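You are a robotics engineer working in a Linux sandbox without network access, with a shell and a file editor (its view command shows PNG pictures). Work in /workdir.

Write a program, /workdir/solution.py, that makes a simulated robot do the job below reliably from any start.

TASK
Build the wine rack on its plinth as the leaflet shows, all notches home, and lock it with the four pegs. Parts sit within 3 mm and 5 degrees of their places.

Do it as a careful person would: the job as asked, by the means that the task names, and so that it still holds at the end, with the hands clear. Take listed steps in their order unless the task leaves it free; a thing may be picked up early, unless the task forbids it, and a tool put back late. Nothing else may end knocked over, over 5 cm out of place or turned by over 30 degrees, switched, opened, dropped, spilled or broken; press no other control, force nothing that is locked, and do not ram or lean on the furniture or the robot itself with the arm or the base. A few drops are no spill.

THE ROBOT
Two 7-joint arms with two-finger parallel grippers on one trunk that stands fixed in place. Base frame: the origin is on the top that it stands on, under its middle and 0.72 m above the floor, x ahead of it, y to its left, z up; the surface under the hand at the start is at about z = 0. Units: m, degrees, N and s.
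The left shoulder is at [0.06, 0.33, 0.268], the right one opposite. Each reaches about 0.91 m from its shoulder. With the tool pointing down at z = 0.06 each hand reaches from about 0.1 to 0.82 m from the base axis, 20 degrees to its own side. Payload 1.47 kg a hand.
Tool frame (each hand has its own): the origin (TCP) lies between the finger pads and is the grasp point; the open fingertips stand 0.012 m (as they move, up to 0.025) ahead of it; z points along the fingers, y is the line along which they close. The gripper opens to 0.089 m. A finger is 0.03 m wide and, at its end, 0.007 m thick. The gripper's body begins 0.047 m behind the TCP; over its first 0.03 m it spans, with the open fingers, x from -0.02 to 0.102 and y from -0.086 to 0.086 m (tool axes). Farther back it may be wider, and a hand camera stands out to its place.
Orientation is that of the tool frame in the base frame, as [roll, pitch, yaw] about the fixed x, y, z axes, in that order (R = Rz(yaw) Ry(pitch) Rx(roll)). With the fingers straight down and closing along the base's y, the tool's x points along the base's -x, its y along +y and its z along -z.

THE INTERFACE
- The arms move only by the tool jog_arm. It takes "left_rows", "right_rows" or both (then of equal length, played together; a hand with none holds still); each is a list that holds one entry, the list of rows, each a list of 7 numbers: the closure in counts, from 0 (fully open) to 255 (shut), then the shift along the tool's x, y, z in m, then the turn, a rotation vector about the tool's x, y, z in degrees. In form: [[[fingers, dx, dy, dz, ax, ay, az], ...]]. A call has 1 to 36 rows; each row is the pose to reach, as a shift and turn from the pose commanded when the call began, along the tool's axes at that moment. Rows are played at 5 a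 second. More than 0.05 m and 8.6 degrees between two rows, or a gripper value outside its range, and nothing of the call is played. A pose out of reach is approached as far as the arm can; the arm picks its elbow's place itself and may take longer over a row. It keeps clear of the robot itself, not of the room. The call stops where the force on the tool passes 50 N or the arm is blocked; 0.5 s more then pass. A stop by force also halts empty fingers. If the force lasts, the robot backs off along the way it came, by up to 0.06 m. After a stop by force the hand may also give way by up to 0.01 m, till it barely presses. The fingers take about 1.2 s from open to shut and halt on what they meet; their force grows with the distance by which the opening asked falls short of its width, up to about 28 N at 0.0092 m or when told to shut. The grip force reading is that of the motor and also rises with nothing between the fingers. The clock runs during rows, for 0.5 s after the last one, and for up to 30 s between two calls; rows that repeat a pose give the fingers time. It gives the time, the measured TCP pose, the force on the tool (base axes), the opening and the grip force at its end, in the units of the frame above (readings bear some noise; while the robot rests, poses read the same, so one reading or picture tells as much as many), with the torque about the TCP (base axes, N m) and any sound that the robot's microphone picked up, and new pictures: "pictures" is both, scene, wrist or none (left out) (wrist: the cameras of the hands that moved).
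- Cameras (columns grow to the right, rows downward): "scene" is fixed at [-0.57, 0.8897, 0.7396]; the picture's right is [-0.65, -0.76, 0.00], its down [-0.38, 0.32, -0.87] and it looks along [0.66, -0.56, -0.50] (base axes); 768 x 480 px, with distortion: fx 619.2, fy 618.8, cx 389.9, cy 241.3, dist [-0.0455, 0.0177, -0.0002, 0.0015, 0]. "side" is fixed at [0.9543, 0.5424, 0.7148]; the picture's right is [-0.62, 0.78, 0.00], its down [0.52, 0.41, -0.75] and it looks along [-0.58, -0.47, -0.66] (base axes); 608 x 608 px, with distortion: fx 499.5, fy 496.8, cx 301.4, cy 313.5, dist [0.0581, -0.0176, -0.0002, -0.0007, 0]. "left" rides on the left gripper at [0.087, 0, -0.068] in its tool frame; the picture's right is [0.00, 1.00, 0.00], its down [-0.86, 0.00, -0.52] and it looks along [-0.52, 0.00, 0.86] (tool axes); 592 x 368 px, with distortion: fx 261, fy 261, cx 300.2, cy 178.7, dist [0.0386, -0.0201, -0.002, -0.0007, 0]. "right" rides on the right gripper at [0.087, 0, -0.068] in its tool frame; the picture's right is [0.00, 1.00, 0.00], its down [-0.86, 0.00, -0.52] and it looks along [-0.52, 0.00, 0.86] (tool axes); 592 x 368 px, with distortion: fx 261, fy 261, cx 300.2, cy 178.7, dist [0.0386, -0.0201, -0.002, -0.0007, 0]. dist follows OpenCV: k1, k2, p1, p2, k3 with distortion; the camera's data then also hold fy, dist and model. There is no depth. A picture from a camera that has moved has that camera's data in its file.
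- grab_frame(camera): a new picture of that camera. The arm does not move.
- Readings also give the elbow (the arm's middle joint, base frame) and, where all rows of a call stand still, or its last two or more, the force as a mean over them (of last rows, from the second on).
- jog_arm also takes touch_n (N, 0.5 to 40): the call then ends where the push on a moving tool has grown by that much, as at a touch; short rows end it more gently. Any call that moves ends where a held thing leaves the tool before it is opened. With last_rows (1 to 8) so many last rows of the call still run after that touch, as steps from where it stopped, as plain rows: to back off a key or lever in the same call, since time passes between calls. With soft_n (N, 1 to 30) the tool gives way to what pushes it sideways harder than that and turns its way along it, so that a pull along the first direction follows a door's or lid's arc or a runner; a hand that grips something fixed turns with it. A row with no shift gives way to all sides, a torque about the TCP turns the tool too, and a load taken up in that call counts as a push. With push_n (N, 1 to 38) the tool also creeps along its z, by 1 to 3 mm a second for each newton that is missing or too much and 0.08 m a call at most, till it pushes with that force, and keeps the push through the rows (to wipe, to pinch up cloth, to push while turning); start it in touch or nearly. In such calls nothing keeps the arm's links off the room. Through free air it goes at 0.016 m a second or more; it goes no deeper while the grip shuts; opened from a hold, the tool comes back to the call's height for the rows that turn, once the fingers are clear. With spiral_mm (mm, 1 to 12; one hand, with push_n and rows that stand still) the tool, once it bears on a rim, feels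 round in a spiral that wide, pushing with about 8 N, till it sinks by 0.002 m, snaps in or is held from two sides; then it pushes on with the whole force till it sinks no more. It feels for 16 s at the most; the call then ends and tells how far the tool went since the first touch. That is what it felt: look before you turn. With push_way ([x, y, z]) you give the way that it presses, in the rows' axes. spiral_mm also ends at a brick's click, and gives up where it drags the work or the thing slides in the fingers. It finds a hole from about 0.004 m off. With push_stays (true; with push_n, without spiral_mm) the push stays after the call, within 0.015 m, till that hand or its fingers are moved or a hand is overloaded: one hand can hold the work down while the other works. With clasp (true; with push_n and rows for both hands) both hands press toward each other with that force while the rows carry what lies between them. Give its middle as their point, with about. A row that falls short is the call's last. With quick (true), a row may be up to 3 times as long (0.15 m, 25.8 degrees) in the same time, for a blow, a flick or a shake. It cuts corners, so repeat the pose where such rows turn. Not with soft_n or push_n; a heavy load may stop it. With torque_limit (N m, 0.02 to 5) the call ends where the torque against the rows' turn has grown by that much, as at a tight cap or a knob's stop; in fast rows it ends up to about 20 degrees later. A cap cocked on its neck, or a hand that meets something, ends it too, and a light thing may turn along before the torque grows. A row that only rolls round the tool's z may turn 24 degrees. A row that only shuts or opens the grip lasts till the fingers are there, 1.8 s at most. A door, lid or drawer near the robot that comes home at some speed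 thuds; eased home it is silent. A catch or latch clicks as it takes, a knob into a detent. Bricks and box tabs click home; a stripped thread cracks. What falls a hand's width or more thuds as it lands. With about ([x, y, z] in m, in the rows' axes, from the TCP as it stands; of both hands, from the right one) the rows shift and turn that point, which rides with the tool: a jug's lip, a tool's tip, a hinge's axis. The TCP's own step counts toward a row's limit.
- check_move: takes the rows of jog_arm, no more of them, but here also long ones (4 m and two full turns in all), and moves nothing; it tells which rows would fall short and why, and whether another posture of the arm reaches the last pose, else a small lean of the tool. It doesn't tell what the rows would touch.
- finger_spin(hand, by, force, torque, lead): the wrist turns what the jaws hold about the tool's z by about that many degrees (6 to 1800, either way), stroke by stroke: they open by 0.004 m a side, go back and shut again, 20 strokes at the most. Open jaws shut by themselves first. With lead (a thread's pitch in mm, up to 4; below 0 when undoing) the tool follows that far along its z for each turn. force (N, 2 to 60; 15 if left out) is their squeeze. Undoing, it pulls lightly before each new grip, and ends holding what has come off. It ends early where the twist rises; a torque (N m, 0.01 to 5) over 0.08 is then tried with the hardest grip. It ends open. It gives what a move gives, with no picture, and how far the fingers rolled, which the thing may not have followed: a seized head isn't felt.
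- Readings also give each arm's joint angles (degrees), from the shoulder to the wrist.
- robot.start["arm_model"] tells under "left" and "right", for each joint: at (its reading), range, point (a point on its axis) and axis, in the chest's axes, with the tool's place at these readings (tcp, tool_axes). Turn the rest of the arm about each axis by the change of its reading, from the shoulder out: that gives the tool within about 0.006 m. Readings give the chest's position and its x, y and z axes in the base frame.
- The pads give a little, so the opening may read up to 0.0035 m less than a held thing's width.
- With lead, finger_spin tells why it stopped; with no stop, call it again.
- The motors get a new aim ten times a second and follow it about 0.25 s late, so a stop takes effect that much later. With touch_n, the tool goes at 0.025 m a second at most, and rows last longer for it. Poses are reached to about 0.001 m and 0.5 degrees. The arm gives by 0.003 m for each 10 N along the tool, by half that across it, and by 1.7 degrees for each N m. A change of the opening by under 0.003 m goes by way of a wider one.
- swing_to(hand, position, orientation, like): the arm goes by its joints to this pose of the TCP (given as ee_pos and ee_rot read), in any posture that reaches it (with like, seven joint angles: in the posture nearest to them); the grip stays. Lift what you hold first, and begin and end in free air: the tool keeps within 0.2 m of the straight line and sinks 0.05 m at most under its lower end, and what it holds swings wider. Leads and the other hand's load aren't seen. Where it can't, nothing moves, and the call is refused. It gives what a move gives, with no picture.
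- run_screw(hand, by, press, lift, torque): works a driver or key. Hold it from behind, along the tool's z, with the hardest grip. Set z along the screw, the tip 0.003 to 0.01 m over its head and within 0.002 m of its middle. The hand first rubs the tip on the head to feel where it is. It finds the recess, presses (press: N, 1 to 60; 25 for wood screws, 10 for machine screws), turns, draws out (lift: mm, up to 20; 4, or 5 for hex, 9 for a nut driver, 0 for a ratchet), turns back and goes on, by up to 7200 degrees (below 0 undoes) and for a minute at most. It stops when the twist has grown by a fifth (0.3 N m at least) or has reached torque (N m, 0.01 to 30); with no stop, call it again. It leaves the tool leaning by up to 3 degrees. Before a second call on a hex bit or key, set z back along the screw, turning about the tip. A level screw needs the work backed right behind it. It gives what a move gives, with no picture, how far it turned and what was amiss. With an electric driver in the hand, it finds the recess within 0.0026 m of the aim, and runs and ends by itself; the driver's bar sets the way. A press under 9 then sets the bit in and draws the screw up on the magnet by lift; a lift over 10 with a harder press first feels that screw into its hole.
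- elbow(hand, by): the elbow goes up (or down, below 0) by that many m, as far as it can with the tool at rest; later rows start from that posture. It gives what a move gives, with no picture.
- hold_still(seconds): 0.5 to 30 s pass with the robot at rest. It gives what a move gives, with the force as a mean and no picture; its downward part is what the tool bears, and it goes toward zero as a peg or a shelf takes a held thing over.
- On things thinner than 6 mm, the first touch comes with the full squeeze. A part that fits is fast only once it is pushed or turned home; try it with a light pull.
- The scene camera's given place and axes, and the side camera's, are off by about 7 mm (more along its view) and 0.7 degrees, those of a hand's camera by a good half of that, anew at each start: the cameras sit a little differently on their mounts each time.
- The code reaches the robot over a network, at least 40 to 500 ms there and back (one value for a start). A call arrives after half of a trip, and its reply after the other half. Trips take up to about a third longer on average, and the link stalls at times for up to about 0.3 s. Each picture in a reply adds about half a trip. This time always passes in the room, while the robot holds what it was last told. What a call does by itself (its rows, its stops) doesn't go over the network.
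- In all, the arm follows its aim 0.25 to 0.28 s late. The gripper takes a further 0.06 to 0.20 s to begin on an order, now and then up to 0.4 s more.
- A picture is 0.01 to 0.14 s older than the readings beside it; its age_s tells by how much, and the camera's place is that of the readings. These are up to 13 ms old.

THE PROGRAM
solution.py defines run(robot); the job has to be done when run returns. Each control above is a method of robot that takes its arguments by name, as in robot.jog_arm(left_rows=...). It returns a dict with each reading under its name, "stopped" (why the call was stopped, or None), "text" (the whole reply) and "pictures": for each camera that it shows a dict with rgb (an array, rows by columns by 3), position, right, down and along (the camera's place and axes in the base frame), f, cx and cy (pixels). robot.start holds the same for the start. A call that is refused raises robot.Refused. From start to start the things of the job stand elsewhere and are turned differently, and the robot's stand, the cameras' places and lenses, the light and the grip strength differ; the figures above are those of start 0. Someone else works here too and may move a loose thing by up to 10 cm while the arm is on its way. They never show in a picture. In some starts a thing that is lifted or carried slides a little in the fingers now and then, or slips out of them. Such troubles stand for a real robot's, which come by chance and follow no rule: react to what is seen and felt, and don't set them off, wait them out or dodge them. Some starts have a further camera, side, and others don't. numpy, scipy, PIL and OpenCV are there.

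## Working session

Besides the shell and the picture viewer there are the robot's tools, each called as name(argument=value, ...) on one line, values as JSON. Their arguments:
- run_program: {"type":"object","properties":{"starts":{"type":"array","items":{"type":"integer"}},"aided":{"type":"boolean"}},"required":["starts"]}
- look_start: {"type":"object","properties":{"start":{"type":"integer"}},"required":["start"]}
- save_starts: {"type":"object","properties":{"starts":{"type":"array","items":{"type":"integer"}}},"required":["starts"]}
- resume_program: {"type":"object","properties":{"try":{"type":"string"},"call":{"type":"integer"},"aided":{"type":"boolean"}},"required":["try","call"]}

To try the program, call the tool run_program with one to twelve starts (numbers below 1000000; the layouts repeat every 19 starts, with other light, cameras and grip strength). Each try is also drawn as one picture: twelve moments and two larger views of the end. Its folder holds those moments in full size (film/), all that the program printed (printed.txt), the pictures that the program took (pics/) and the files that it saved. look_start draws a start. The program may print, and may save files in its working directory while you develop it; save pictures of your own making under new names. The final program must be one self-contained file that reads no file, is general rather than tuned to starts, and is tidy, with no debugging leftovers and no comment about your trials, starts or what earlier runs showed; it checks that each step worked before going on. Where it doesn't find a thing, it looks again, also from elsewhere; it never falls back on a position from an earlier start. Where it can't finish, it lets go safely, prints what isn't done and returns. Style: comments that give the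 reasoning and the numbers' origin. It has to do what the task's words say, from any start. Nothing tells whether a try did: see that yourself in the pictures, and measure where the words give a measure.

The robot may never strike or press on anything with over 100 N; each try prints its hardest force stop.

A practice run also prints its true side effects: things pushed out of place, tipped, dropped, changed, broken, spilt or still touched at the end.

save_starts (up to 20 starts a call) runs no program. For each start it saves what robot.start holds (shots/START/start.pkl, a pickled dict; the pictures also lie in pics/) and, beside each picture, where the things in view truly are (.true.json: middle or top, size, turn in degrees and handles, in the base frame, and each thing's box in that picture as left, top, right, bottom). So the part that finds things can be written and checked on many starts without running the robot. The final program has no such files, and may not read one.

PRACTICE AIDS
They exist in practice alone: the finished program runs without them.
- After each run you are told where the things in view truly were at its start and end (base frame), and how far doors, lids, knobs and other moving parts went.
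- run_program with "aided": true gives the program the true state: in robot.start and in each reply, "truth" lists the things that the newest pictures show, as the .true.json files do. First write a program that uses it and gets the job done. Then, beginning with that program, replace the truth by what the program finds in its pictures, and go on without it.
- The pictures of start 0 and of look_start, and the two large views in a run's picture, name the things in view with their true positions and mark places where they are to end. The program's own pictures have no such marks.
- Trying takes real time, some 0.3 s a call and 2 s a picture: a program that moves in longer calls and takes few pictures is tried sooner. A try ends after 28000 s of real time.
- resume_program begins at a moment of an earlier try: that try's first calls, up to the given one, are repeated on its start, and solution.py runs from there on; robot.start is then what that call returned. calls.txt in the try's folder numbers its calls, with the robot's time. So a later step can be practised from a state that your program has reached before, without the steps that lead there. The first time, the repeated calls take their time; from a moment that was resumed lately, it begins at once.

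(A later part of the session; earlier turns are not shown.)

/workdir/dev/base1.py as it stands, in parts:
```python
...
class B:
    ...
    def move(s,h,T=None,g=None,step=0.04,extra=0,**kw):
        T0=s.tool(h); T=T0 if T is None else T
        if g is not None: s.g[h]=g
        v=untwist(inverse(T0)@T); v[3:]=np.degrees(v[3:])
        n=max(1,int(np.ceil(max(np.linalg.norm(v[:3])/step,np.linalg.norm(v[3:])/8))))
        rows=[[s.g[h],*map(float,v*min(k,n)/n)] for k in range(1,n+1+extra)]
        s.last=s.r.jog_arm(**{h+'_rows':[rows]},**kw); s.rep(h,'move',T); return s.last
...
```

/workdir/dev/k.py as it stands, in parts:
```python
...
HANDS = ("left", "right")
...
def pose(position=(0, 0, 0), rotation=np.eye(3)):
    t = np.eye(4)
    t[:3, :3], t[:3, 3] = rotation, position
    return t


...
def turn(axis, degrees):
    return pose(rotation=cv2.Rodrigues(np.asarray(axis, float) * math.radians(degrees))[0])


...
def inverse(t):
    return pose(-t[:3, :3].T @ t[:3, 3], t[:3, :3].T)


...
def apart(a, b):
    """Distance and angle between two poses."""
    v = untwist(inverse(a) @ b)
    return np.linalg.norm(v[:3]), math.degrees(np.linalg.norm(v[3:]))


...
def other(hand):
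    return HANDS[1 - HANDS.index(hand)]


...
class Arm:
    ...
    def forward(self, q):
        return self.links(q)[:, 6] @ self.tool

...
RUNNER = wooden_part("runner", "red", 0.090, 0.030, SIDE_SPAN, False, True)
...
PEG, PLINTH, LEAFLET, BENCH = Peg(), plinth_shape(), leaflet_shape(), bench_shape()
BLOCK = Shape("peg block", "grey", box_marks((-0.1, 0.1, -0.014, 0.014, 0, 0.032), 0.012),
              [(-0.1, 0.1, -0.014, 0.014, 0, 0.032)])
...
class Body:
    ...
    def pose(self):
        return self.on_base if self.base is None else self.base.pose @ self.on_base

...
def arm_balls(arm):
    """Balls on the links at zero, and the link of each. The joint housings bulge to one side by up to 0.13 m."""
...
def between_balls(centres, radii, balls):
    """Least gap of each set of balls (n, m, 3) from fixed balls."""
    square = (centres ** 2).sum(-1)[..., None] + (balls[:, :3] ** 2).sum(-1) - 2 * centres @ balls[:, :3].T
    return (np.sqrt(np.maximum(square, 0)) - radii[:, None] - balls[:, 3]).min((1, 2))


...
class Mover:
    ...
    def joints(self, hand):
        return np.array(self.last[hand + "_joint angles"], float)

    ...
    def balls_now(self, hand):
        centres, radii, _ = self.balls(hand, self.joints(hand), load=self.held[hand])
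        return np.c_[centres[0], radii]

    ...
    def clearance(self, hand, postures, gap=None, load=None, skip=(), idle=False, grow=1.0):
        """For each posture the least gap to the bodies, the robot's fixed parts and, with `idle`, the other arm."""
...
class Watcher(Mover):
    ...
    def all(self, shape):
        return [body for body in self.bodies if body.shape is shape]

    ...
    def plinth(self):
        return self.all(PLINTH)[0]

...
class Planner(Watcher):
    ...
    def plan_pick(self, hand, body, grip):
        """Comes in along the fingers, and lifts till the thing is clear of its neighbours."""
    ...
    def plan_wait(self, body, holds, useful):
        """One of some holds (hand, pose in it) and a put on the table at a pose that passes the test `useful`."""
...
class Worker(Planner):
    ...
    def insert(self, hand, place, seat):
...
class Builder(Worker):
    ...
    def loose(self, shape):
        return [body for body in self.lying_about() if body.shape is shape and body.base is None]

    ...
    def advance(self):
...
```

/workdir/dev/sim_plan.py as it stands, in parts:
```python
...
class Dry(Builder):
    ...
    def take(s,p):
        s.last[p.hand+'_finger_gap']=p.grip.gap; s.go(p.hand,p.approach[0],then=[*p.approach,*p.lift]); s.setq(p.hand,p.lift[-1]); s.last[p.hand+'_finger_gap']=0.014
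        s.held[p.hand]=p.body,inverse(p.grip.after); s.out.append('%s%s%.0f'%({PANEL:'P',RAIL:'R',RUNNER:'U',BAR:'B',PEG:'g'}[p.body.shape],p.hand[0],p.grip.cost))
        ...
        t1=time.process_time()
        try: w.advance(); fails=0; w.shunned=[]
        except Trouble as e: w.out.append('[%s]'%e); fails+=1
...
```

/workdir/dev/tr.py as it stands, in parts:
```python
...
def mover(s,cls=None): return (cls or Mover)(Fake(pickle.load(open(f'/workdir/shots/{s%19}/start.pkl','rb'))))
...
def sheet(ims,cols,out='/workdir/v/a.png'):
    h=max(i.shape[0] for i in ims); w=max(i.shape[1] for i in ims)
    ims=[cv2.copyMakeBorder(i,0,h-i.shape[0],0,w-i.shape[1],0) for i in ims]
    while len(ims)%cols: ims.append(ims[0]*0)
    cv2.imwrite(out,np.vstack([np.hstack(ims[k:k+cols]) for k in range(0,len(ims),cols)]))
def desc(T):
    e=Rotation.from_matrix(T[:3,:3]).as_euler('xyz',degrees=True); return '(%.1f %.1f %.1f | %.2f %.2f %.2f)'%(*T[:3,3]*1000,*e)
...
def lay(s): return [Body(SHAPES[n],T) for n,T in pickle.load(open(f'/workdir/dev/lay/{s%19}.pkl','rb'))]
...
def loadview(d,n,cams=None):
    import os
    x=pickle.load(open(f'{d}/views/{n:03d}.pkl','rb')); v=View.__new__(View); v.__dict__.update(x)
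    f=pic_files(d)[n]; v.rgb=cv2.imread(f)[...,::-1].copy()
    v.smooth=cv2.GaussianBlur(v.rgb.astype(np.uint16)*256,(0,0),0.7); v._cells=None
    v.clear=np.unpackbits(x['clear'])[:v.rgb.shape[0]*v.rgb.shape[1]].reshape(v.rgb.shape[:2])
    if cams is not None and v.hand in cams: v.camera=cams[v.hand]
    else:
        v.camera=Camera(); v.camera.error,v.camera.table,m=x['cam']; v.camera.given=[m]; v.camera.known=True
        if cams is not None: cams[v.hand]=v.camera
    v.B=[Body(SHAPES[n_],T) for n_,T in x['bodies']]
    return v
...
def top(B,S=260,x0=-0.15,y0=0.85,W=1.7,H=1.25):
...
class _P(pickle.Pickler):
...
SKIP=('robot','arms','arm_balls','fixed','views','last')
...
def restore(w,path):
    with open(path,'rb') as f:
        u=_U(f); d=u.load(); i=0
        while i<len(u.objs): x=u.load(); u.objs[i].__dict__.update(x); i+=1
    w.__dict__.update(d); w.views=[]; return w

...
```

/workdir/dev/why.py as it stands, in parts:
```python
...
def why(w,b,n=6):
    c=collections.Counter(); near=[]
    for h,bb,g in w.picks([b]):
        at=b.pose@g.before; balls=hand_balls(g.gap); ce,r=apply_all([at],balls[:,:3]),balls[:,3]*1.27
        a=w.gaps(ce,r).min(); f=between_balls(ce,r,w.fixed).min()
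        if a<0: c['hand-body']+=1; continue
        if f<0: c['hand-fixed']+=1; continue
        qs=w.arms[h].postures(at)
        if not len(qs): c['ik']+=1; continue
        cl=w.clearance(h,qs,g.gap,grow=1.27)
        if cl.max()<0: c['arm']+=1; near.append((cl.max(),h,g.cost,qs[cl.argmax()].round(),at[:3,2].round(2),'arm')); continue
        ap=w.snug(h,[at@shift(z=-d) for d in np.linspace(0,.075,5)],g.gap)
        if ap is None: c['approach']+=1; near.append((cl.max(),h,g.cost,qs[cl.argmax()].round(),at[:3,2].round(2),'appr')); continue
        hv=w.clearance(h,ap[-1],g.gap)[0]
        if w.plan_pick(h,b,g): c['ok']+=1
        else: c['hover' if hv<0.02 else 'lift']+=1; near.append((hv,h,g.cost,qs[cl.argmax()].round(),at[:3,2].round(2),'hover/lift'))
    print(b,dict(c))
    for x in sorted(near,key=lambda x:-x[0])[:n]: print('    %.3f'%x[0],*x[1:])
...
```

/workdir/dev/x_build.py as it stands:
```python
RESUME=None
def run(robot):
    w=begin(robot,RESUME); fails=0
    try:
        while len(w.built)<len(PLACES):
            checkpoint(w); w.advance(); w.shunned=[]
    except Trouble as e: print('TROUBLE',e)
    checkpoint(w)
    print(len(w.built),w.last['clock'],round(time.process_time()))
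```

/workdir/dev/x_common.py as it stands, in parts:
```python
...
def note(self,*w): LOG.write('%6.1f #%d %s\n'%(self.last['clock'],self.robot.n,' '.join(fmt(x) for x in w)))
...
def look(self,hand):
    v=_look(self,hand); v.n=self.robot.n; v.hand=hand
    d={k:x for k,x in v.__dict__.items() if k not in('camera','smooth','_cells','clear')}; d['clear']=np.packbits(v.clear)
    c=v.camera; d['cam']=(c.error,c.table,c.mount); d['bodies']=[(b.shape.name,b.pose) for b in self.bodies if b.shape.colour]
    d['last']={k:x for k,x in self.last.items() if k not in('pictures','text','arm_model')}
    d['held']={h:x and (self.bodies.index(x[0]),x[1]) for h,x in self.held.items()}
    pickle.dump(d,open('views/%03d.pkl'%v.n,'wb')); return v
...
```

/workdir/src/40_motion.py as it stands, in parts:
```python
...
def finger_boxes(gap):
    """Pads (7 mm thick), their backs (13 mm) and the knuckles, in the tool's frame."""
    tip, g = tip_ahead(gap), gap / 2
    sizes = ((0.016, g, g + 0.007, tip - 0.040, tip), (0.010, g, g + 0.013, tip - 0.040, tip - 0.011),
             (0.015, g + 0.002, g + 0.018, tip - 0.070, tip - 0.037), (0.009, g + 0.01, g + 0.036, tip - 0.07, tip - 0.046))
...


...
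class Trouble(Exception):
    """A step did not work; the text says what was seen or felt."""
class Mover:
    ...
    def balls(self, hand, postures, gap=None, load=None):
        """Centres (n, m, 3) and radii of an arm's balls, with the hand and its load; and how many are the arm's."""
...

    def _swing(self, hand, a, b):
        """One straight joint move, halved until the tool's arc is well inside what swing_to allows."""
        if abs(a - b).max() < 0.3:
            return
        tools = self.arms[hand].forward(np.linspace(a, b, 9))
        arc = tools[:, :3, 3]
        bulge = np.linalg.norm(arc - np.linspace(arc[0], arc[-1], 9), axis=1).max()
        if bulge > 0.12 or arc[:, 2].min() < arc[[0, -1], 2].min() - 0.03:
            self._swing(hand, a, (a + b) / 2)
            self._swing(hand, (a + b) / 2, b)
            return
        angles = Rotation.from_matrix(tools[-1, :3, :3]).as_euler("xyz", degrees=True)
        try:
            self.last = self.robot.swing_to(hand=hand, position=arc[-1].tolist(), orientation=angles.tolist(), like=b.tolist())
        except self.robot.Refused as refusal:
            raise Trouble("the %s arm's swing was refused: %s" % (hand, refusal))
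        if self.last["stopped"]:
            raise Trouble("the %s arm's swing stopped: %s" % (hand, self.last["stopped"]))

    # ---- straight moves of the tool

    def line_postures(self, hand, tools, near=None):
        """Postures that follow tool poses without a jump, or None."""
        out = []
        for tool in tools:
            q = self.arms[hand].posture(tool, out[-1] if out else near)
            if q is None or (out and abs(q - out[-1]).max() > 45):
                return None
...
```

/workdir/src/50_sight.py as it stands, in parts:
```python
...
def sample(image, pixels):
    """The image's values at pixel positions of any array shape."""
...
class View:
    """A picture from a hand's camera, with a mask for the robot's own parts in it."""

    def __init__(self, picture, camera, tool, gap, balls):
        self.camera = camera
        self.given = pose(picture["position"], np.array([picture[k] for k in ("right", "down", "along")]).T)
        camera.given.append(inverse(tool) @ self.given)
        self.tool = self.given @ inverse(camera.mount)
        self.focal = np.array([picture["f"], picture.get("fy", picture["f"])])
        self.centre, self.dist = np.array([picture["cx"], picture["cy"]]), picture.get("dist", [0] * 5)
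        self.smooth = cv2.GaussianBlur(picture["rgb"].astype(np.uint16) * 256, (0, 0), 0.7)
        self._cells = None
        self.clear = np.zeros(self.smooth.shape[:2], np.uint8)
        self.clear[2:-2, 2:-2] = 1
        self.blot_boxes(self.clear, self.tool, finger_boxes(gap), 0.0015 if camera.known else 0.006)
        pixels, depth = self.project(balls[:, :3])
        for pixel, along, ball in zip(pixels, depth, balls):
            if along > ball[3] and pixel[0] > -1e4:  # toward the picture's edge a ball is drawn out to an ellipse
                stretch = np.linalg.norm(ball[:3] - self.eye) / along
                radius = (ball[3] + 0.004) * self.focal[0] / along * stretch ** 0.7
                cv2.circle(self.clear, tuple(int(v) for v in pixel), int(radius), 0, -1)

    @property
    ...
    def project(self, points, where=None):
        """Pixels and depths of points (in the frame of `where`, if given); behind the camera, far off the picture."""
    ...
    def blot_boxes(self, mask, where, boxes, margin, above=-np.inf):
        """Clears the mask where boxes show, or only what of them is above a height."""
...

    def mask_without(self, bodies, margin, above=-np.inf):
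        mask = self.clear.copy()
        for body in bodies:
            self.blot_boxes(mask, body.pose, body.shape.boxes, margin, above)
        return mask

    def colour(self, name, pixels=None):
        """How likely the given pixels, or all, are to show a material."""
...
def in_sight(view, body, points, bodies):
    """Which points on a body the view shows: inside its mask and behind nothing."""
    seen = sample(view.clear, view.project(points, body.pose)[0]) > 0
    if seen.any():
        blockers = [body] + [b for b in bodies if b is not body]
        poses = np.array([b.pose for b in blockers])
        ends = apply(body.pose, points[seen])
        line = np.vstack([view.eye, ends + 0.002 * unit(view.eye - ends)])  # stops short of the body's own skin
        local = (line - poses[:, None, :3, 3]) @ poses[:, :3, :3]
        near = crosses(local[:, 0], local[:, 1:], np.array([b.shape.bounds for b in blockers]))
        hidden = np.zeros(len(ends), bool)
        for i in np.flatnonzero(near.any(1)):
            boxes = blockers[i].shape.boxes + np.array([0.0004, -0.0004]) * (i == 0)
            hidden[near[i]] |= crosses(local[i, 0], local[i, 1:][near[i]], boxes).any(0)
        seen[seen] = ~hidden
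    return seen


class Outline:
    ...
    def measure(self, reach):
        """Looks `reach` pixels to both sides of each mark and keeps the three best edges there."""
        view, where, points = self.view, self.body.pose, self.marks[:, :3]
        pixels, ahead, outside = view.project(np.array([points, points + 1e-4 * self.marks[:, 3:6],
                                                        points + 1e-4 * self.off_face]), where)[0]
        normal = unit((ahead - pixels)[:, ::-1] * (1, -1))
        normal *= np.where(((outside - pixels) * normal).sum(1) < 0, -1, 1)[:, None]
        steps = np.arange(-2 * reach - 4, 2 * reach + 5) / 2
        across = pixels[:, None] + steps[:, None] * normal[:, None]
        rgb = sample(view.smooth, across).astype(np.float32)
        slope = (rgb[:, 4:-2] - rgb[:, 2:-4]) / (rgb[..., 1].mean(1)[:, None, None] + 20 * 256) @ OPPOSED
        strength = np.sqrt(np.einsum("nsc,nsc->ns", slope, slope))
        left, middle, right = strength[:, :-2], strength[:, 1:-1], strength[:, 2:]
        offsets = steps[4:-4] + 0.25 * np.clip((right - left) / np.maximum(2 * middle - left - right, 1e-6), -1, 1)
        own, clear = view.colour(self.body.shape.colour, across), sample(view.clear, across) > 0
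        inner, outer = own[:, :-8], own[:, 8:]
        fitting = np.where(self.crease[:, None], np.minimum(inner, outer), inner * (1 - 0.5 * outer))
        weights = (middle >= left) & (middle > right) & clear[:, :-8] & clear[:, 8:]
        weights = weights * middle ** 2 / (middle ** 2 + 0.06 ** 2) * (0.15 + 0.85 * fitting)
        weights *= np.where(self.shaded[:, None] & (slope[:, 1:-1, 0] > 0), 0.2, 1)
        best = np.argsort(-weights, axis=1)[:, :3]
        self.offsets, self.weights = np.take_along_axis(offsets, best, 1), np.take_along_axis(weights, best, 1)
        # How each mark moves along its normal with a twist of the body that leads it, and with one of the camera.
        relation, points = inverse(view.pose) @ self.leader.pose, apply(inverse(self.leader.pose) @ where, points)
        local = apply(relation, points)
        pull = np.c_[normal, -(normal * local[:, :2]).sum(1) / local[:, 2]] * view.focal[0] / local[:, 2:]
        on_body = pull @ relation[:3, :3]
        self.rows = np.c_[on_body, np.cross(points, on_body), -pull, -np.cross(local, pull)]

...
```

View /workdir/v/a.png

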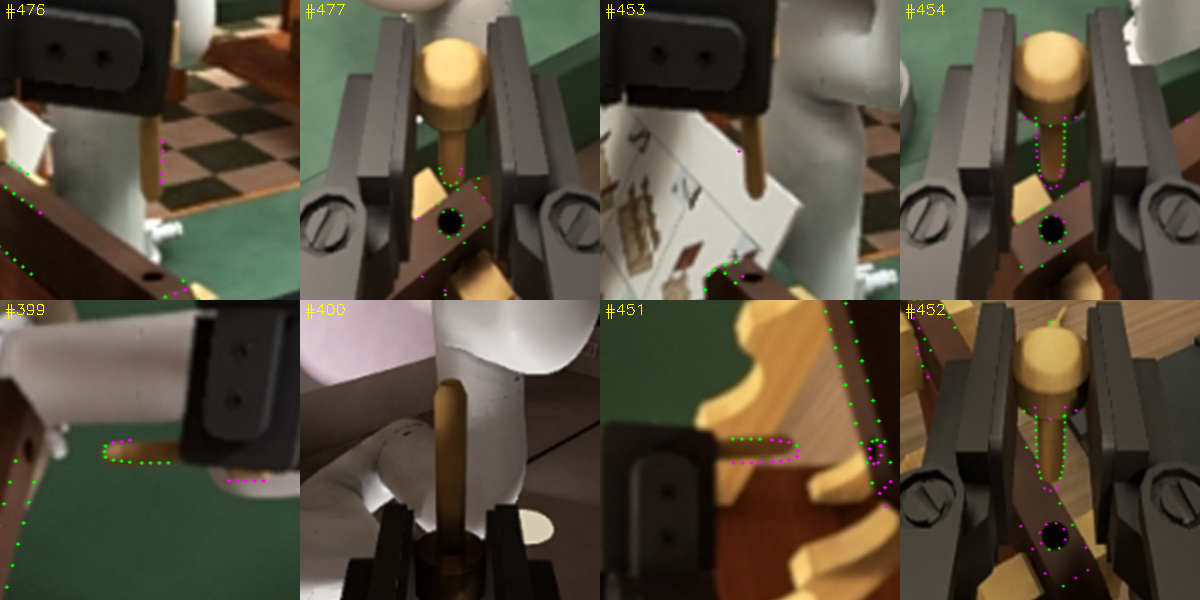

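```bash
cd /workdir && python - <<'E'
import re
def sub(f,a,b):
    s=open(f).read(); assert s.count(a)==1,(f,a,s.count(a)); open(f,'w').write(s.replace(a,b))
f='src/50_sight.py'
sub(f,'''    """A picture from a hand's camera, with a mask for the robot's own parts in it."""
''','''    """A picture from a hand's camera, with how far it sees past the robot's own parts (`free`, in steps of DEPTH)."""

    DEPTH = 0.004
''')
sub(f,'''        self.clear = np.zeros(self.smooth.shape[:2], np.uint8)
        self.clear[2:-2, 2:-2] = 1
        self.blot_boxes(self.clear, self.tool, finger_boxes(gap), 0.0015 if camera.known else 0.006)
        pixels, depth = self.project(balls[:, :3])
        for pixel, along, ball in zip(pixels, depth, balls):
            if along > ball[3] and pixel[0] > -1e4:  # toward the picture's edge a ball is drawn out to an ellipse
                stretch = np.linalg.norm(ball[:3] - self.eye) / along
                radius = (ball[3] + 0.004) * self.focal[0] / along * stretch ** 0.7
                cv2.circle(self.clear, tuple(int(v) for v in pixel), int(radius), 0, -1)
''','''        self.free = np.full(self.smooth.shape[:2], 255, np.uint8)
        pixels, depth = self.project(balls[:, :3])
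        for i in np.argsort(balls[:, 3] - depth):
            if depth[i] > balls[i, 3] and pixels[i, 0] > -1e4:  # toward the picture's edge a ball shows as an ellipse
                stretch = np.linalg.norm(balls[i, :3] - self.eye) / depth[i]
                radius = (balls[i, 3] + 0.004) * self.focal[0] / depth[i] * stretch ** 0.7
                front = np.clip((depth[i] - balls[i, 3] - 0.01) / self.DEPTH, 0, 254)
                cv2.circle(self.free, tuple(int(v) for v in pixels[i]), int(radius), int(front), -1)
        self.blot_boxes(self.free, self.tool, finger_boxes(gap), 0.0015 if camera.known else 0.006)
        self.free[:2] = self.free[-2:] = self.free[:, :2] = self.free[:, -2:] = 0

    @property
    def clear(self):
        return self.free // 255

    def shows(self, pixels, depth):
        """Whether the robot leaves the sight free at some pixels, up to a depth."""
        column, row = np.moveaxis(pixels + 0.5, -1, 0).astype(np.int32)
        free = self.free.take(np.ravel_multi_index((row, column), self.free.shape, "clip"))
        return free > np.clip(depth / self.DEPTH, 0, 254)
''')
sub(f,"        mask = self.clear.copy()\n","        mask = self.clear\n")
sub(f,"    seen = sample(view.clear, view.project(points, body.pose)[0]) > 0\n","    seen = view.shows(*view.project(points, body.pose))\n")
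sub(f,'''        pixels, ahead, outside = view.project(np.array([points, points + 1e-4 * self.marks[:, 3:6],
                                                        points + 1e-4 * self.off_face]), where)[0]
''','''        triples = np.array([points, points + 1e-4 * self.marks[:, 3:6], points + 1e-4 * self.off_face])
        (pixels, ahead, outside), depth = view.project(triples, where)
''')
sub(f,"view.colour(self.body.shape.colour, across), sample(view.clear, across) > 0","view.colour(self.body.shape.colour, across), view.shows(across, depth[0, :, None])")
f='src/40_motion.py'
s=open(f).read(); i=s.index('    def _swing(self'); j=s.index('    # ---- straight moves of the tool')
s=s[:i]+'''    def _swing(self, hand, a, b):
        """One straight joint move. It is cut up till the tool's arc is well inside what swing_to allows, and also
        if that is refused: the robot's solver often misses a posture from afar, most of all past half a turn."""
        if abs(a - b).max() < 0.3:
            return
        way = np.linspace(a, b, 9)
        tools = self.arms[hand].forward(way)
        arc, turned = tools[:, :3, 3], sum(apart(s, t)[1] for s, t in zip(tools, tools[1:]))
        bulge = np.linalg.norm(arc - np.linspace(arc[0], arc[-1], 9), axis=1).max()
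        if bulge < 0.12 and arc[:, 2].min() > arc[[0, -1], 2].min() - 0.03 and turned < 160:
            angles = Rotation.from_matrix(tools[-1, :3, :3]).as_euler("xyz", degrees=True)
            try:
                self.last = self.robot.swing_to(hand=hand, position=arc[-1].tolist(), orientation=angles.tolist(), like=b.tolist())
            except self.robot.Refused as refusal:
                self.note("  refused", a, b)
                if abs(a - b).max() < 15:
                    raise Trouble("the %s arm's swing was refused: %s" % (hand, refusal))
            else:
                if self.last["stopped"]:
                    raise Trouble("the %s arm's swing stopped: %s" % (hand, self.last["stopped"]))
                return
        middle = max(way[[4, 3, 5]], key=lambda q: min(abs(q[5]), 20))  # not where the wrist is straight
        self._swing(hand, a, middle)
        self._swing(hand, middle, b)

'''+s[j:]
open(f,'w').write(s)
sub('dev/x_common.py',"d={k:x for k,x in v.__dict__.items() if k not in('camera','smooth','_cells','clear')}; d['clear']=np.packbits(v.clear)","d={k:x for k,x in v.__dict__.items() if k not in('camera','smooth','_cells','free')}; d['free']=cv2.imencode('.png',v.free)[1]")
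sub('dev/tr.py',"v=View.__new__(View); v.__dict__.update(x)","v=View.__new__(View); v.__dict__.update({k:y for k,y in x.items() if k!='clear'})")
sub('dev/tr.py',"    v.clear=np.unpackbits(x['clear'])[:v.rgb.shape[0]*v.rgb.shape[1]].reshape(v.rgb.shape[:2])","    v.free=cv2.imdecode(x['free'],0) if 'free' in x else 255*np.unpackbits(x['clear'])[:v.rgb.shape[0]*v.rgb.shape[1]].reshape(v.rgb.shape[:2])")
E
dev/build.sh dev/x_common.py dev/x_build.py; cat > /tmp/a.py <<'E'
import sys; sys.path.insert(0,'/workdir/dev')
from tr import *
B=[top(lay(s),S=330) for s in (1,10,13)]
sheet(B,2)
E
rm -f v/a.png; python /tmp/a.py; (timeout 500 python dev/sim_plan.py 1 12 14 15 > /tmp/s1.txt &) ; timeout 500 python dev/sim_plan.py 13 16 17 18 > /tmp/s2.txt; sleep 20; cat /tmp/s1.txt /tmp/s2.txt
```

```text
1 12 81s gl2>(0.28,0.54) Ul2/28,30 {8s} Ul2/28,33 Rl2/29,35 Rr2/29,35 Pl1/30,46 Pl1/29,35 Rr2/29,35 Rr2/29,35 Pl1/29,35 Pl1/30,46 Rr2/29,35 Rr6/38,59 [no free way for the left arm] {8s} [no free way for the left arm] [no free way for the left arm] [no free way for the left arm] [no free way for the left arm] [no free way for the left arm]
12 17 335s gl0 {9s}>(0.24,0.06) Ul2 {21s}/28,33 Ul2 {19s}/28,33 Rl2 {21s}/29,41 {9s} Rr2 {21s}/30,50 Pl1 {20s}/29,35 Pl1 {19s}/29,35 Rr2 {19s}/29,35 Rr2 {21s}/29,35 Pl1 {22s}/29,35 Pl1 {20s}/29,35 Rr2 {18s}/29,35 Rr10 {16s}/29,35 [no free way for the left arm] {10s} Bl1 {12s}/29,35 Bl4 {10s}/29,35 gr0/30,38 gr1/31,52 gl2/30,43 [no way to bring a peg to its place] {12s} [no way to bring a peg to its place] {10s}
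13 17 77s gr1>(0.12,0.07) Ul2/28,33 Ul4/29,55 Rl2/30,46 Rl2/30,46 Pr1/29,35 Pl1/29,35 Rl2/29,35 Rl2/30,46 Pl1/29,35 Pl4/29,35 Rl2/29,35 Rl2/30,46 Bl2/29,35 Bl2/29,35 gr0/30,38 gl0/30,39 gr1/40,66 [no free way for the right arm] [no free way for the right arm] [no free way for the right arm] [no free way for the right arm] [no free way for the right arm] [no free way for the right arm]
16 17 344s gl20 {26s}>(0.24,0.14) gl19 {23s}>(0.28,0.20) Ul2 {17s}/29,44 Ul2 {17s}/28,33 Rr2 {17s}/30,50 Rr2 {18s}/30,46 Pl1 {16s}/29,35 Pl1 {17s}/29,35 Rr2 {18s}/28,24 Rr2 {18s}/29,35 Pl1 {18s}/29,35 Pl1 {17s}/29,35 Rr2 {16s}/29,35 Rr4 {14s}/29,35 Bl1/29,35 Bl10 {10s}/29,35 gr0/30,38 gr0/30,38 gr1/30,43 [no way to bring a peg to its place] {9s} [no way to bring a peg to its place] [no way to bring a peg to its place] [no way to bring a peg to its place] {8s}
```

View /workdir/v/a.png

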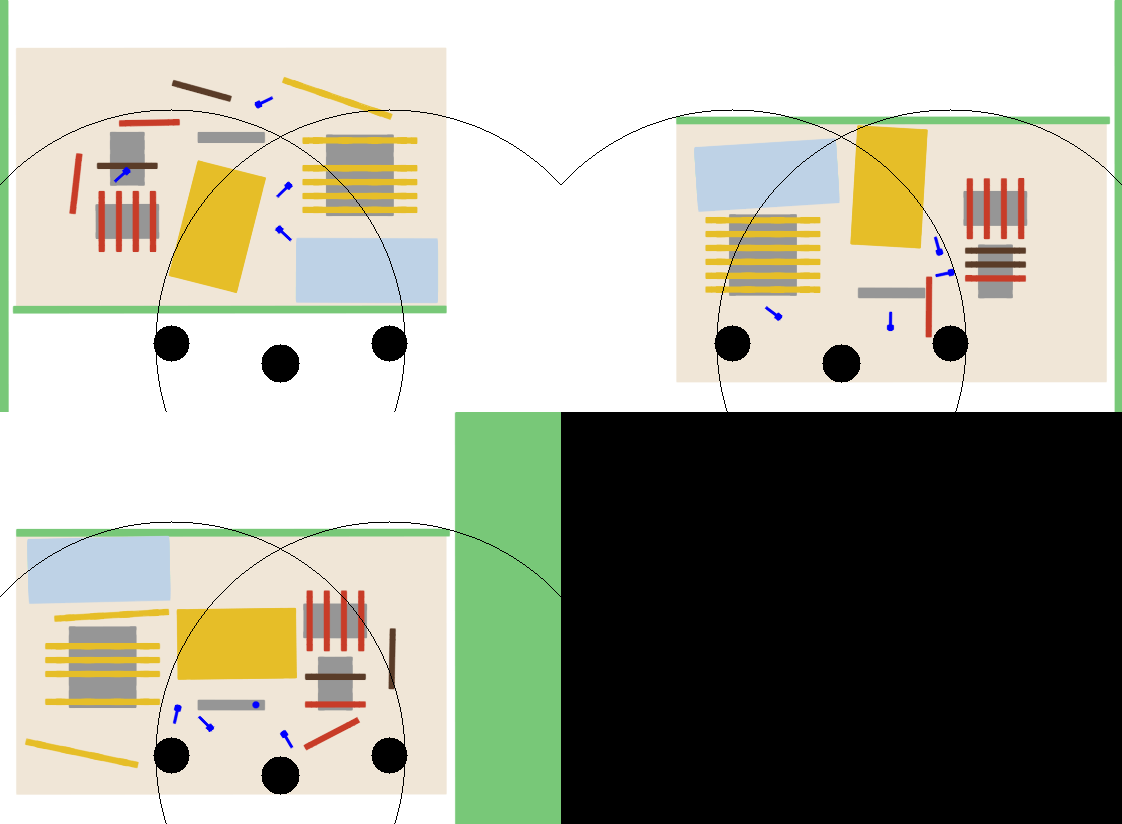

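```bash
cd /workdir && cat /tmp/s1.txt /tmp/s2.txt | tail -4; cat dev/plan_all.py; python - <<'E'
import sys; sys.path.insert(0,'/workdir/dev')
from tr import *
for s in (12,16,10):
    print(s,[desc(b.pose) for b in lay(s) if b.shape in (PEG,RUNNER)])
E
```

```text
1 12 81s gl2>(0.28,0.54) Ul2/28,30 {8s} Ul2/28,33 Rl2/29,35 Rr2/29,35 Pl1/30,46 Pl1/29,35 Rr2/29,35 Rr2/29,35 Pl1/29,35 Pl1/30,46 Rr2/29,35 Rr6/38,59 [no free way for the left arm] {8s} [no free way for the left arm] [no free way for the left arm] [no free way for the left arm] [no free way for the left arm] [no free way for the left arm]
12 17 335s gl0 {9s}>(0.24,0.06) Ul2 {21s}/28,33 Ul2 {19s}/28,33 Rl2 {21s}/29,41 {9s} Rr2 {21s}/30,50 Pl1 {20s}/29,35 Pl1 {19s}/29,35 Rr2 {19s}/29,35 Rr2 {21s}/29,35 Pl1 {22s}/29,35 Pl1 {20s}/29,35 Rr2 {18s}/29,35 Rr10 {16s}/29,35 [no free way for the left arm] {10s} Bl1 {12s}/29,35 Bl4 {10s}/29,35 gr0/30,38 gr1/31,52 gl2/30,43 [no way to bring a peg to its place] {12s} [no way to bring a peg to its place] {10s}
13 17 77s gr1>(0.12,0.07) Ul2/28,33 Ul4/29,55 Rl2/30,46 Rl2/30,46 Pr1/29,35 Pl1/29,35 Rl2/29,35 Rl2/30,46 Pl1/29,35 Pl4/29,35 Rl2/29,35 Rl2/30,46 Bl2/29,35 Bl2/29,35 gr0/30,38 gl0/30,39 gr1/40,66 [no free way for the right arm] [no free way for the right arm] [no free way for the right arm] [no free way for the right arm] [no free way for the right arm] [no free way for the right arm]
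16 17 344s gl20 {26s}>(0.24,0.14) gl19 {23s}>(0.28,0.20) Ul2 {17s}/29,44 Ul2 {17s}/28,33 Rr2 {17s}/30,50 Rr2 {18s}/30,46 Pl1 {16s}/29,35 Pl1 {17s}/29,35 Rr2 {18s}/28,24 Rr2 {18s}/29,35 Pl1 {18s}/29,35 Pl1 {17s}/29,35 Rr2 {16s}/29,35 Rr4 {14s}/29,35 Bl1/29,35 Bl10 {10s}/29,35 gr0/30,38 gr0/30,38 gr1/30,43 [no way to bring a peg to its place] {9s} [no way to bring a peg to its place] [no way to bring a peg to its place] [no way to bring a peg to its place] {8s}
import sys,time; sys.path.insert(0,'dev')
from tr import *
def gd(g):
    T=g.before; return 'c%.1f'%g.cost
for s in map(int,sys.argv[1:]):
    w=mover(s,Planner); w.bodies=lay(s); pl=w.all(PLINTH)[0]; t=time.time(); out=[]
    for layer in range(8):
        shape=PEG if layer==7 else LAYERS[layer]
        slots=[shift(z=PEG_RELEASE)@x for x in PEG_SLOTS] if layer==7 else layer_slots(layer)
        while slots:
            loose=[b for b in w.all(shape) if b.base is None]
            turns=range(0,360,30) if layer==7 else (0,180)
            r=w.plan_move(loose,[pl.pose@x@turn(Z,a) for x in slots for a in turns],0.045,worst=14)
            if r:
                pick,put=r; b=pick.body; out.append('%s%s%.0f'%(shape.name[0] if shape is not PANEL else 'P',pick.hand[0].upper(),pick.grip.cost))
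                i=np.argmin([np.linalg.norm((pl.pose@x-put.target)[:3,3]) for x in slots])
            else:
                best=[next((g.cost for h,bb,g in w.picks([b]) if w.plan_pick(h,bb,g)),-1) for b in loose]
                b=loose[int(np.argmax(best))]; out.append('[%s FAIL %s]'%(b,'%.0f'%max(best))); i=0
            b.base=pl; b.on_base=slots.pop(i)
    print(s,'%.0fs'%(time.time()-t),' '.join(out),flush=True)
12 ['(685.0 464.1 5.1 | -1.22 0.10 89.99)', '(538.9 621.8 -1.5 | -1.44 0.19 -156.58)', '(365.5 232.1 7.8 | -82.39 0.42 -64.59)', '(742.1 280.0 7.2 | -85.03 -0.24 -82.84)', '(804.9 321.6 7.6 | -86.01 -1.82 -150.03)', '(702.2 165.0 35.3 | -28.19 -0.19 90.15)']
16 ['(760.1 445.0 3.2 | -0.82 -2.47 175.91)', '(710.1 491.0 4.9 | -1.55 -3.43 -171.27)', '(670.6 56.5 39.3 | -15.99 -8.05 -109.79)', '(357.5 161.5 8.0 | -84.13 -0.14 104.93)', '(707.5 269.5 7.6 | -85.26 0.63 -129.41)', '(839.1 43.1 8.4 | -81.61 0.27 65.20)']
10 ['(171.2 -263.6 -0.2 | -0.66 -0.00 -0.47)', '(257.2 -465.2 6.1 | 1.79 0.00 89.87)', '(343.4 -293.9 8.1 | -85.43 -0.18 105.36)', '(274.4 -324.8 8.8 | -84.86 0.27 -168.08)', '(145.2 197.6 7.4 | -85.12 1.72 143.57)', '(114.8 -146.9 8.1 | -88.21 -0.42 89.05)']
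```

```bash
cd /workdir && sed -i 's/between_balls(ce,r,w.fixed)/between_balls(ce,r,w.fixed[h])/' dev/why.py && cat > /tmp/a.py <<'E'
import sys; sys.path.insert(0,'/workdir/dev')
from tr import *
from why import why
np.set_printoptions(precision=2,suppress=True,linewidth=200)
for s,p in ((12,(.702,.165)),(16,(.670,.056)),(10,(.171,-.263))):
    w=mover(s,Builder); w.bodies=lay(s); w.bench=w.all(BENCH)[0]
    b=min(w.all(PEG)+w.all(RUNNER),key=lambda b:np.linalg.norm(b.middle[:2]-p)); print(s,'block',desc(w.all(BLOCK)[0].pose),'plinth',desc(w.plinth.pose)); why(w,b,3)
    picks=[]
    for hand,_,grip in w.picks([b]):
        if all(p.hand != hand or apart(p.grip.before, grip.before)[1] > 25 for p in picks):
            picks+=filter(None,[w.plan_pick(hand,b,grip)])
    for p in picks:
        t=time.time() if 0 else 0
        wt=w.plan_wait(b,[(p.hand,inverse(p.grip.after))],lambda x:True)
        print('   ',p.hand,'%.1f'%p.grip.cost,'tool z in body',p.grip.after[:3,2],'world',(b.pose@p.grip.before)[:3,2],wt and desc(wt[2].target))
E
python /tmp/a.py
```

```text
12 block (686.5 149.0 -0.1 | -0.06 0.03 90.04) plinth (542.1 133.2 -0.4 | 0.02 -0.07 -92.09)
peg at (0.708, 0.165, 0.024) {'ok': 192, 'ik': 447, 'approach': 27, 'hand-body': 1216, 'arm': 22}
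    0.006 left 2.7155417527999326 [  13.   63.    0.   45.    3.   84. -167.] [-0.21 -0.   -0.98] appr
    0.006 left 2.7155417527999326 [13. 63.  0. 45.  3. 84. 13.] [-0.21 -0.   -0.98] appr
    0.005 left 2.7155417527999326 [14. 64.  0. 43.  1. 85.  3.] [-0.2   0.04 -0.98] appr
    left 0.1 tool z in body [-0.    0.47 -0.88] world [-0. -0. -1.] None
    left 0.1 tool z in body [-0.    0.47 -0.88] world [-0. -0. -1.] None
    left 0.8 tool z in body [ 0.04  0.28 -0.96] world [ 0.2   0.04 -0.98] None
    left 2.1 tool z in body [ 0.08  0.08 -0.99] world [ 0.4   0.09 -0.91] None
    left 3.7 tool z in body [-0.19  0.39 -0.9 ] world [ 0.09 -0.19 -0.98] None
    left 3.7 tool z in body [ 0.17  0.36 -0.92] world [ 0.12  0.17 -0.98] None
    left 3.7 tool z in body [-0.17  0.35 -0.92] world [ 0.12 -0.17 -0.98] None
    right 3.8 tool z in body [ 0.12 -0.12 -0.98] world [ 0.57  0.13 -0.81] None
    left 4.4 tool z in body [-0.25  0.59 -0.77] world [-0.16 -0.24 -0.96] None
    left 5.7 tool z in body [ 0.09  0.03 -1.  ] world [ 0.44  0.09 -0.89] None
    left 5.7 tool z in body [ 0.1   0.04 -0.99] world [ 0.44  0.11 -0.89] None
    left 5.7 tool z in body [ 0.1   0.04 -0.99] world [ 0.44  0.11 -0.89] None
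    left 5.8 tool z in body [-0.15 -0.33 -0.93] world [ 0.73 -0.15 -0.67] None
    left 7.4 tool z in body [ 0.09 -0.16 -0.98] world [ 0.6   0.09 -0.79] None
    right 7.4 tool z in body [ 0.04 -0.16 -0.99] world [ 0.61  0.05 -0.79] None
    right 7.4 tool z in body [ 0.21 -0.13 -0.97] world [ 0.57  0.21 -0.79] None
    left 9.4 tool z in body [-0.32 -0.29 -0.9 ] world [ 0.69 -0.32 -0.65] None
16 block (686.3 149.1 -0.1 | -0.06 0.03 90.01) plinth (536.1 149.2 -0.5 | -0.03 0.04 90.00)
peg at (0.667, 0.056, 0.027) {'ok': 484, 'ik': 1084, 'approach': 84, 'arm': 28}
    0.007 left 2.7155417527999326 [  21.   63.    0.   46.    8.   81. -142.] [-0.2  -0.07 -0.98] appr
    0.007 left 2.7155417527999326 [21. 63.  0. 46.  8. 81. 38.] [-0.2  -0.07 -0.98] appr
    0.007 left 5.738143416793477 [ 33.  64.   0.  45. -25.  82. -90.] [ 0.08  0.44 -0.89] appr
    left 0.1 tool z in body [-0.14  0.27 -0.95] world [ 0.  0. -1.] None
    left 0.1 tool z in body [-0.14  0.27 -0.95] world [ 0.  0. -1.] None
    left 0.8 tool z in body [-0.26  0.42 -0.87] world [ 0.2   0.07 -0.98] None
    right 0.8 tool z in body [-0.23  0.44 -0.87] world [ 0.21  0.02 -0.98] None
    right 0.8 tool z in body [-0.19  0.46 -0.87] world [ 0.21 -0.02 -0.98] None
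    left 1.8 tool z in body [ 0.05  0.2  -0.98] world [-0.14 -0.16 -0.98] None
    left 1.8 tool z in body [ 0.05  0.2  -0.98] world [-0.14 -0.16 -0.98] None
    left 2.1 tool z in body [-0.38  0.55 -0.75] world [ 0.39  0.13 -0.91] None
    right 2.1 tool z in body [-0.38  0.55 -0.75] world [ 0.39  0.13 -0.91] None
    left 2.5 tool z in body [ 0.15  0.21 -0.97] world [-0.15 -0.25 -0.96] None
    left 2.5 tool z in body [ 0.15  0.21 -0.97] world [-0.15 -0.25 -0.96] None
    left 2.5 tool z in body [ 0.06  0.48 -0.88] world [ 0.14 -0.26 -0.96] None
    right 2.5 tool z in body [-0.42  0.23 -0.88] world [ 0.08  0.28 -0.96] None
    right 2.5 tool z in body [-0.41  0.17 -0.9 ] world [ 0.02  0.29 -0.96] None
    right 3.8 tool z in body [-0.25  0.76 -0.59] world [ 0.58 -0.06 -0.81] None
    left 3.8 tool z in body [-0.57  0.25 -0.78] world [ 0.17  0.41 -0.89] None
    left 3.8 tool z in body [ 0.13  0.61 -0.78] world [ 0.26 -0.37 -0.89] None
    left 3.8 tool z in body [-0.57  0.25 -0.78] world [ 0.17  0.41 -0.89] None
    right 3.8 tool z in body [-0.54  0.07 -0.84] world [-0.01  0.45 -0.89] None
    right 3.8 tool z in body [-0.5  -0.01 -0.87] world [-0.1   0.44 -0.89] None
    left 5.5 tool z in body [ 0.42  0.51 -0.75] world [ 0.09 -0.6  -0.79] None
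    left 5.8 tool z in body [-0.42  0.81 -0.41] world [ 0.74  0.08 -0.67] None
    right 5.8 tool z in body [-0.55  0.73 -0.41] world [ 0.71  0.23 -0.67] None
    left 7.5 tool z in body [-0.74  0.51 -0.43] world [ 0.57  0.49 -0.65] None
    left 7.5 tool z in body [ 0.66  0.18 -0.73] world [-0.29 -0.7  -0.65] None
    left 7.5 tool z in body [ 0.31  0.81 -0.5 ] world [ 0.46 -0.6  -0.65] None
    right 7.5 tool z in body [-0.81  0.37 -0.46] world [ 0.46  0.6  -0.65] None
    right 7.5 tool z in body [-0.74 -0.22 -0.64] world [-0.14  0.74 -0.65] None
10 block (213.7 -150.2 0.1 | -0.07 -0.00 -90.11) plinth (535.0 -142.6 -0.3 | 0.03 0.00 -3.36)
runner at (0.171, -0.263, 0.015) {'arm': 7, 'hand-fixed': 1392, 'ik': 322, 'hand-body': 1636, 'ok': 306, 'hover': 9, 'lift': 12, 'approach': 40}
    0.040 left 8.031370424870293 [71. 54.  0. 68. 20. 76. 65.] [-0.41  0.15 -0.9 ] hover/lift
    0.040 left 8.731370424870295 [73. 52.  0. 70. 21. 75. 66.] [-0.41  0.15 -0.9 ] hover/lift
    0.040 left 9.392481535981403 [71. 54.  0. 68. 20. 76. 65.] [-0.41  0.15 -0.9 ] hover/lift
    left 3.3 tool z in body [-0.21  0.   -0.98] world [-0.21 -0.01 -0.98] (215.9 9.8 2.0 | 0.00 0.00 0.00)
    left 3.7 tool z in body [-0.41  0.   -0.91] world [-0.41 -0.01 -0.91] (215.9 9.8 2.0 | 0.00 0.00 0.00)
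    right 7.0 tool z in body [-0.41  0.   -0.91] world [-0.41 -0.17 -0.9 ] (215.9 9.8 2.0 | 0.00 0.00 0.00)
    right 7.2 tool z in body [-0.59  0.   -0.81] world [-0.59 -0.   -0.81] (135.9 9.8 2.0 | 0.00 0.00 90.00)
    left 7.6 tool z in body [ 0.  0. -1.] world [-0.   -0.32 -0.95] (215.9 9.8 2.0 | 0.00 0.00 0.00)
    left 10.5 tool z in body [-0.59  0.   -0.81] world [-0.59  0.14 -0.8 ] (215.9 9.8 2.0 | 0.00 0.00 0.00)
    left 12.6 tool z in body [-0.21  0.   -0.98] world [-0.21 -0.44 -0.87] (215.9 9.8 2.0 | 0.00 0.00 0.00)
    right 12.6 tool z in body [-0.21  0.   -0.98] world [-0.21 -0.44 -0.87] (215.9 9.8 2.0 | 0.00 0.00 0.00)
    right 12.9 tool z in body [-0.59  0.   -0.81] world [-0.59  0.25 -0.77] (215.9 9.8 2.0 | 0.00 0.00 0.00)
    right 13.9 tool z in body [ 0.  0. -1.] world [-0.   -0.57 -0.82] (215.9 9.8 2.0 | 0.00 0.00 0.00)
    left 14.6 tool z in body [-0.59  0.   -0.81] world [-0.59 -0.25 -0.77] (215.9 9.8 2.0 | 0.00 0.00 0.00)
    left 16.1 tool z in body [ 0.41  0.   -0.91] world [ 0.4  -0.41 -0.82] (215.9 9.8 2.0 | 0.00 0.00 0.00)
    left 16.8 tool z in body [-0.41  0.   -0.91] world [-0.41 -0.41 -0.82] (215.9 9.8 2.0 | 0.00 0.00 0.00)
    left 17.1 tool z in body [ 0.41 -0.   -0.91] world [ 0.4  -0.41 -0.82] (215.9 9.8 2.0 | 0.00 0.00 150.00)
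```

```bash
cd /workdir && pkill -f sim_plan; python - <<'E'
s=open('dev/sim_plan.py').read()
s=s.replace("for s in map(int,sys.argv[1:]):","def dry(s):\n    w=mover(s,Dry); w.robot.n=0; return restore(w,'/tmp/dry%d.pkl'%s)\ndef save(w,path):\n    d={k:x for k,x in w.__dict__.items() if k not in SKIP}; d['last']={k:x for k,x in w.last.items() if k not in('pictures','arm_model')}\n    with open(path,'wb') as f:\n        p=_P(f); p.dump(d); i=0\n        while i<len(p.objs): p.dump(p.objs[i].__dict__); i+=1\nfor s in map(int,sys.argv[1:] if __name__=='__main__' else []):")
s=s.replace("from tr import *","from tr import *\nfrom tr import _P")
s=s.replace("        try: w.advance(); fails=0; w.shunned=[]","        if not fails: save(w,'/tmp/dry%d.pkl'%s)\n        try: w.advance(); fails=0; w.shunned=[]").replace("fails<6","fails<3")
open('dev/sim_plan.py','w').write(s)
E
(timeout 500 python dev/sim_plan.py 1 > /tmp/s1.txt &) ; timeout 500 python dev/sim_plan.py 13 > /tmp/s2.txt; sleep 5; cat > /tmp/a.py <<'E'
import sys; sys.path.insert(0,'/workdir/dev')
from sim_plan import *
np.set_printoptions(precision=1,suppress=True,linewidth=200)
for s in (1,13):
    w=dry(s); print(s,{h:(w.joints(h),(w.clearance(h,w.joints(h),load=w.held[h])*1000)) for h in HANDS},w.held)
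    r0=w.route
    def route(hand,a,b,load=None,idle=False):
        r=r0(hand,a,b,load,idle); print('  route',hand,a,b,idle,w.clearance(hand,np.array([a,b]),load=load,idle=idle)*1000,'->',r and len(r)); return r
    w.route=route
    try: w.advance()
    except Trouble as e: print(e)
E
python /tmp/a.py
```

```text
1 {'left': (array([ 41.9, -15.8,   0. ,  86.5, -17.9, 110.1, -90.4]), array([40.])), 'right': (array([ 78. ,  44.3,   0. ,  44.4, -36. ,  92.3,  91.1]), array([32.2]))} {'left': None, 'right': None}
  route left [ 41.9 -15.8   0.   86.5 -17.9 110.1 -90.4] [ -17.    25.9   -0.   101.5   13.5   57.3 -114.7] False [40. 40.] -> 3
  route right [ 78.   44.3   0.   44.4 -36.   92.3  91.1] [ 70.  -25.    0.   75.    0.  130.   91.1] True [32.2 34.8] -> None
  route right [ 78.   44.3   0.   44.4 -36.   92.3  91.1] [ 90.  -25.    0.   75.    0.  130.   91.1] True [32.2 30.8] -> None
  route right [ 78.   44.3   0.   44.4 -36.   92.3  91.1] [ 50.  -25.    0.   75.    0.  130.   91.1] True [32.2 40. ] -> None
  route right [ 78.   44.3   0.   44.4 -36.   92.3  91.1] [110.  -25.    0.   75.    0.  130.   91.1] True [32.2 35. ] -> None
  route right [ 78.   44.3   0.   44.4 -36.   92.3  91.1] [ 90.  -40.    0.  125.    0.   95.   91.1] True [32.2 30.8] -> None
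  route right [ 78.   44.3   0.   44.4 -36.   92.3  91.1] [ 30.  -25.    0.   75.    0.  130.   91.1] True [32.2 40. ] -> None
no free way for the left arm
13 {'left': (array([  2. , -34.7,   0. , 103.9,  41.4,  96.1,  -0.6]), array([40.])), 'right': (array([ 81.5,  30.5,   0. ,  74.9, -47.8, 128. , 130.4]), array([40.]))} {'left': None, 'right': None}
  route right [ 81.5  30.5   0.   74.9 -47.8 128.  130.4] [  84.4   16.2    0.   121.3  -13.6   33.9 -130. ] False [40.  22.1] -> 3
  route left [  2.  -34.7   0.  103.9  41.4  96.1  -0.6] [ 30.  -20.    0.  110.    0.   90.   -0.6] True [39.5  5.8] -> 3
no free way for the right arm
```

```bash
cd /workdir && cat > /tmp/a.py <<'E'
import sys; sys.path.insert(0,'/workdir/dev')
from sim_plan import *
np.set_printoptions(precision=1,suppress=True,linewidth=200)
w=dry(13)
m0=w.make_way
def mw(hand,postures,load=None,sight=None):
    m0(hand,postures,load,sight)
    c,r,_=w.balls(hand,postures,load=load); B=w.balls_now(other(hand))
    print(between_balls(c,r,B)*1000)
    g=np.linalg.norm(c[:,:,None]-B[:,:3],axis=-1)-r[:,None]-B[:,3]; i=np.unravel_index(g.argmin(),g.shape); print(i,c[i[0],i[1]]*1000,B[i[2]]*1000,w.arm_balls['left'][1])
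w.make_way=mw
for k in range(3):
  try: w.advance()
  except Trouble as e: print(e)
print([desc(b.pose) for b in w.loose(PEG)])
E
python /tmp/a.py
```

```text
[ 12.6  12.6  18.   20.8  20.4  16.7  18.6  20.9  20.4  19.2  16.8  20.8  22.4  24.6  25.   22.4  19.1  15.8  12.9  10.4   8.3   6.7   5.4   4.6   4.2   4.4   5.2   6.5   8.5  11.2  14.5  18.5  23.2
  28.5  34.4  40.9  48.   55.5  63.5  72.   80.8  89.9  99.4 109.1 114.1 108.3  96.8  88.5  84.2  84.2  88.5  96.4  93.7  82.   72.2  62.1  52.5  44.8  39.2  35.7  34.3  35.   37.5  40.4  33.4  28.2
  21.4  16.3  13.   11.8  12.6]
(np.int64(24), np.int64(24), np.int64(94)) [312.2  94.1 486.2] [367.8 128.1 487.   37. ] [0 0 1 1 1 1 1 2 2 2 2 3 3 3 3 4 4 4 4 4 5 5 5 5]
no free way for the right arm
[ 12.6  12.6  18.   20.8  20.4  16.7  18.6  20.9  20.4  19.2  16.8  20.8  22.2  24.5  26.7  29.1  29.5  29.3  29.7  30.3  30.8  32.   33.9  36.4  39.5  43.1  47.2  51.8  56.8  62.   67.6  73.5  79.6
  85.9  92.3  98.9 105.7 110.8 113.   97.1  84.8  73.7  65.9  59.   58.2  63.5  73.8  87.6  79.6  66.   54.5  45.5  39.3  33.2  26.9  19.7  14.4  11.9  12.6]
(np.int64(57), np.int64(61), np.int64(1)) [ 97.9 192.9 251. ] [ 25.1 269.4 268.   58. ] [0 0 1 1 1 1 1 2 2 2 2 3 3 3 3 4 4 4 4 4 5 5 5 5]
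no free way for the right arm
[ 22.5  22.5  26.2  31.1  33.8  29.1  31.   31.1  26.8  22.8  17.8  35.6  50.6  49.6  45.2  34.1  21.7  15.7  17.2  25.8  40.4  59.3  81.2 105.  105.   92.8  81.4  70.9  61.4  53.   45.8  40.2  36.
  33.5  32.7  32.7  33.6  36.1  40.   45.3  51.7  57.6  47.7  39.2  32.5  27.7  24.8  21.3  19.3  19.   17.8  17.8  19.4  22.5]
(np.int64(17), np.int64(21), np.int64(14)) [155.2 196.1 585.2] [ 96.6 282.9 638.8  52. ] [0 0 1 1 1 1 1 2 2 2 2 3 3 3 3 4 4 4 4 4 5 5 5 5]
no free way for the right arm
['(148.9 218.9 7.9 | -84.92 0.92 135.23)']
```

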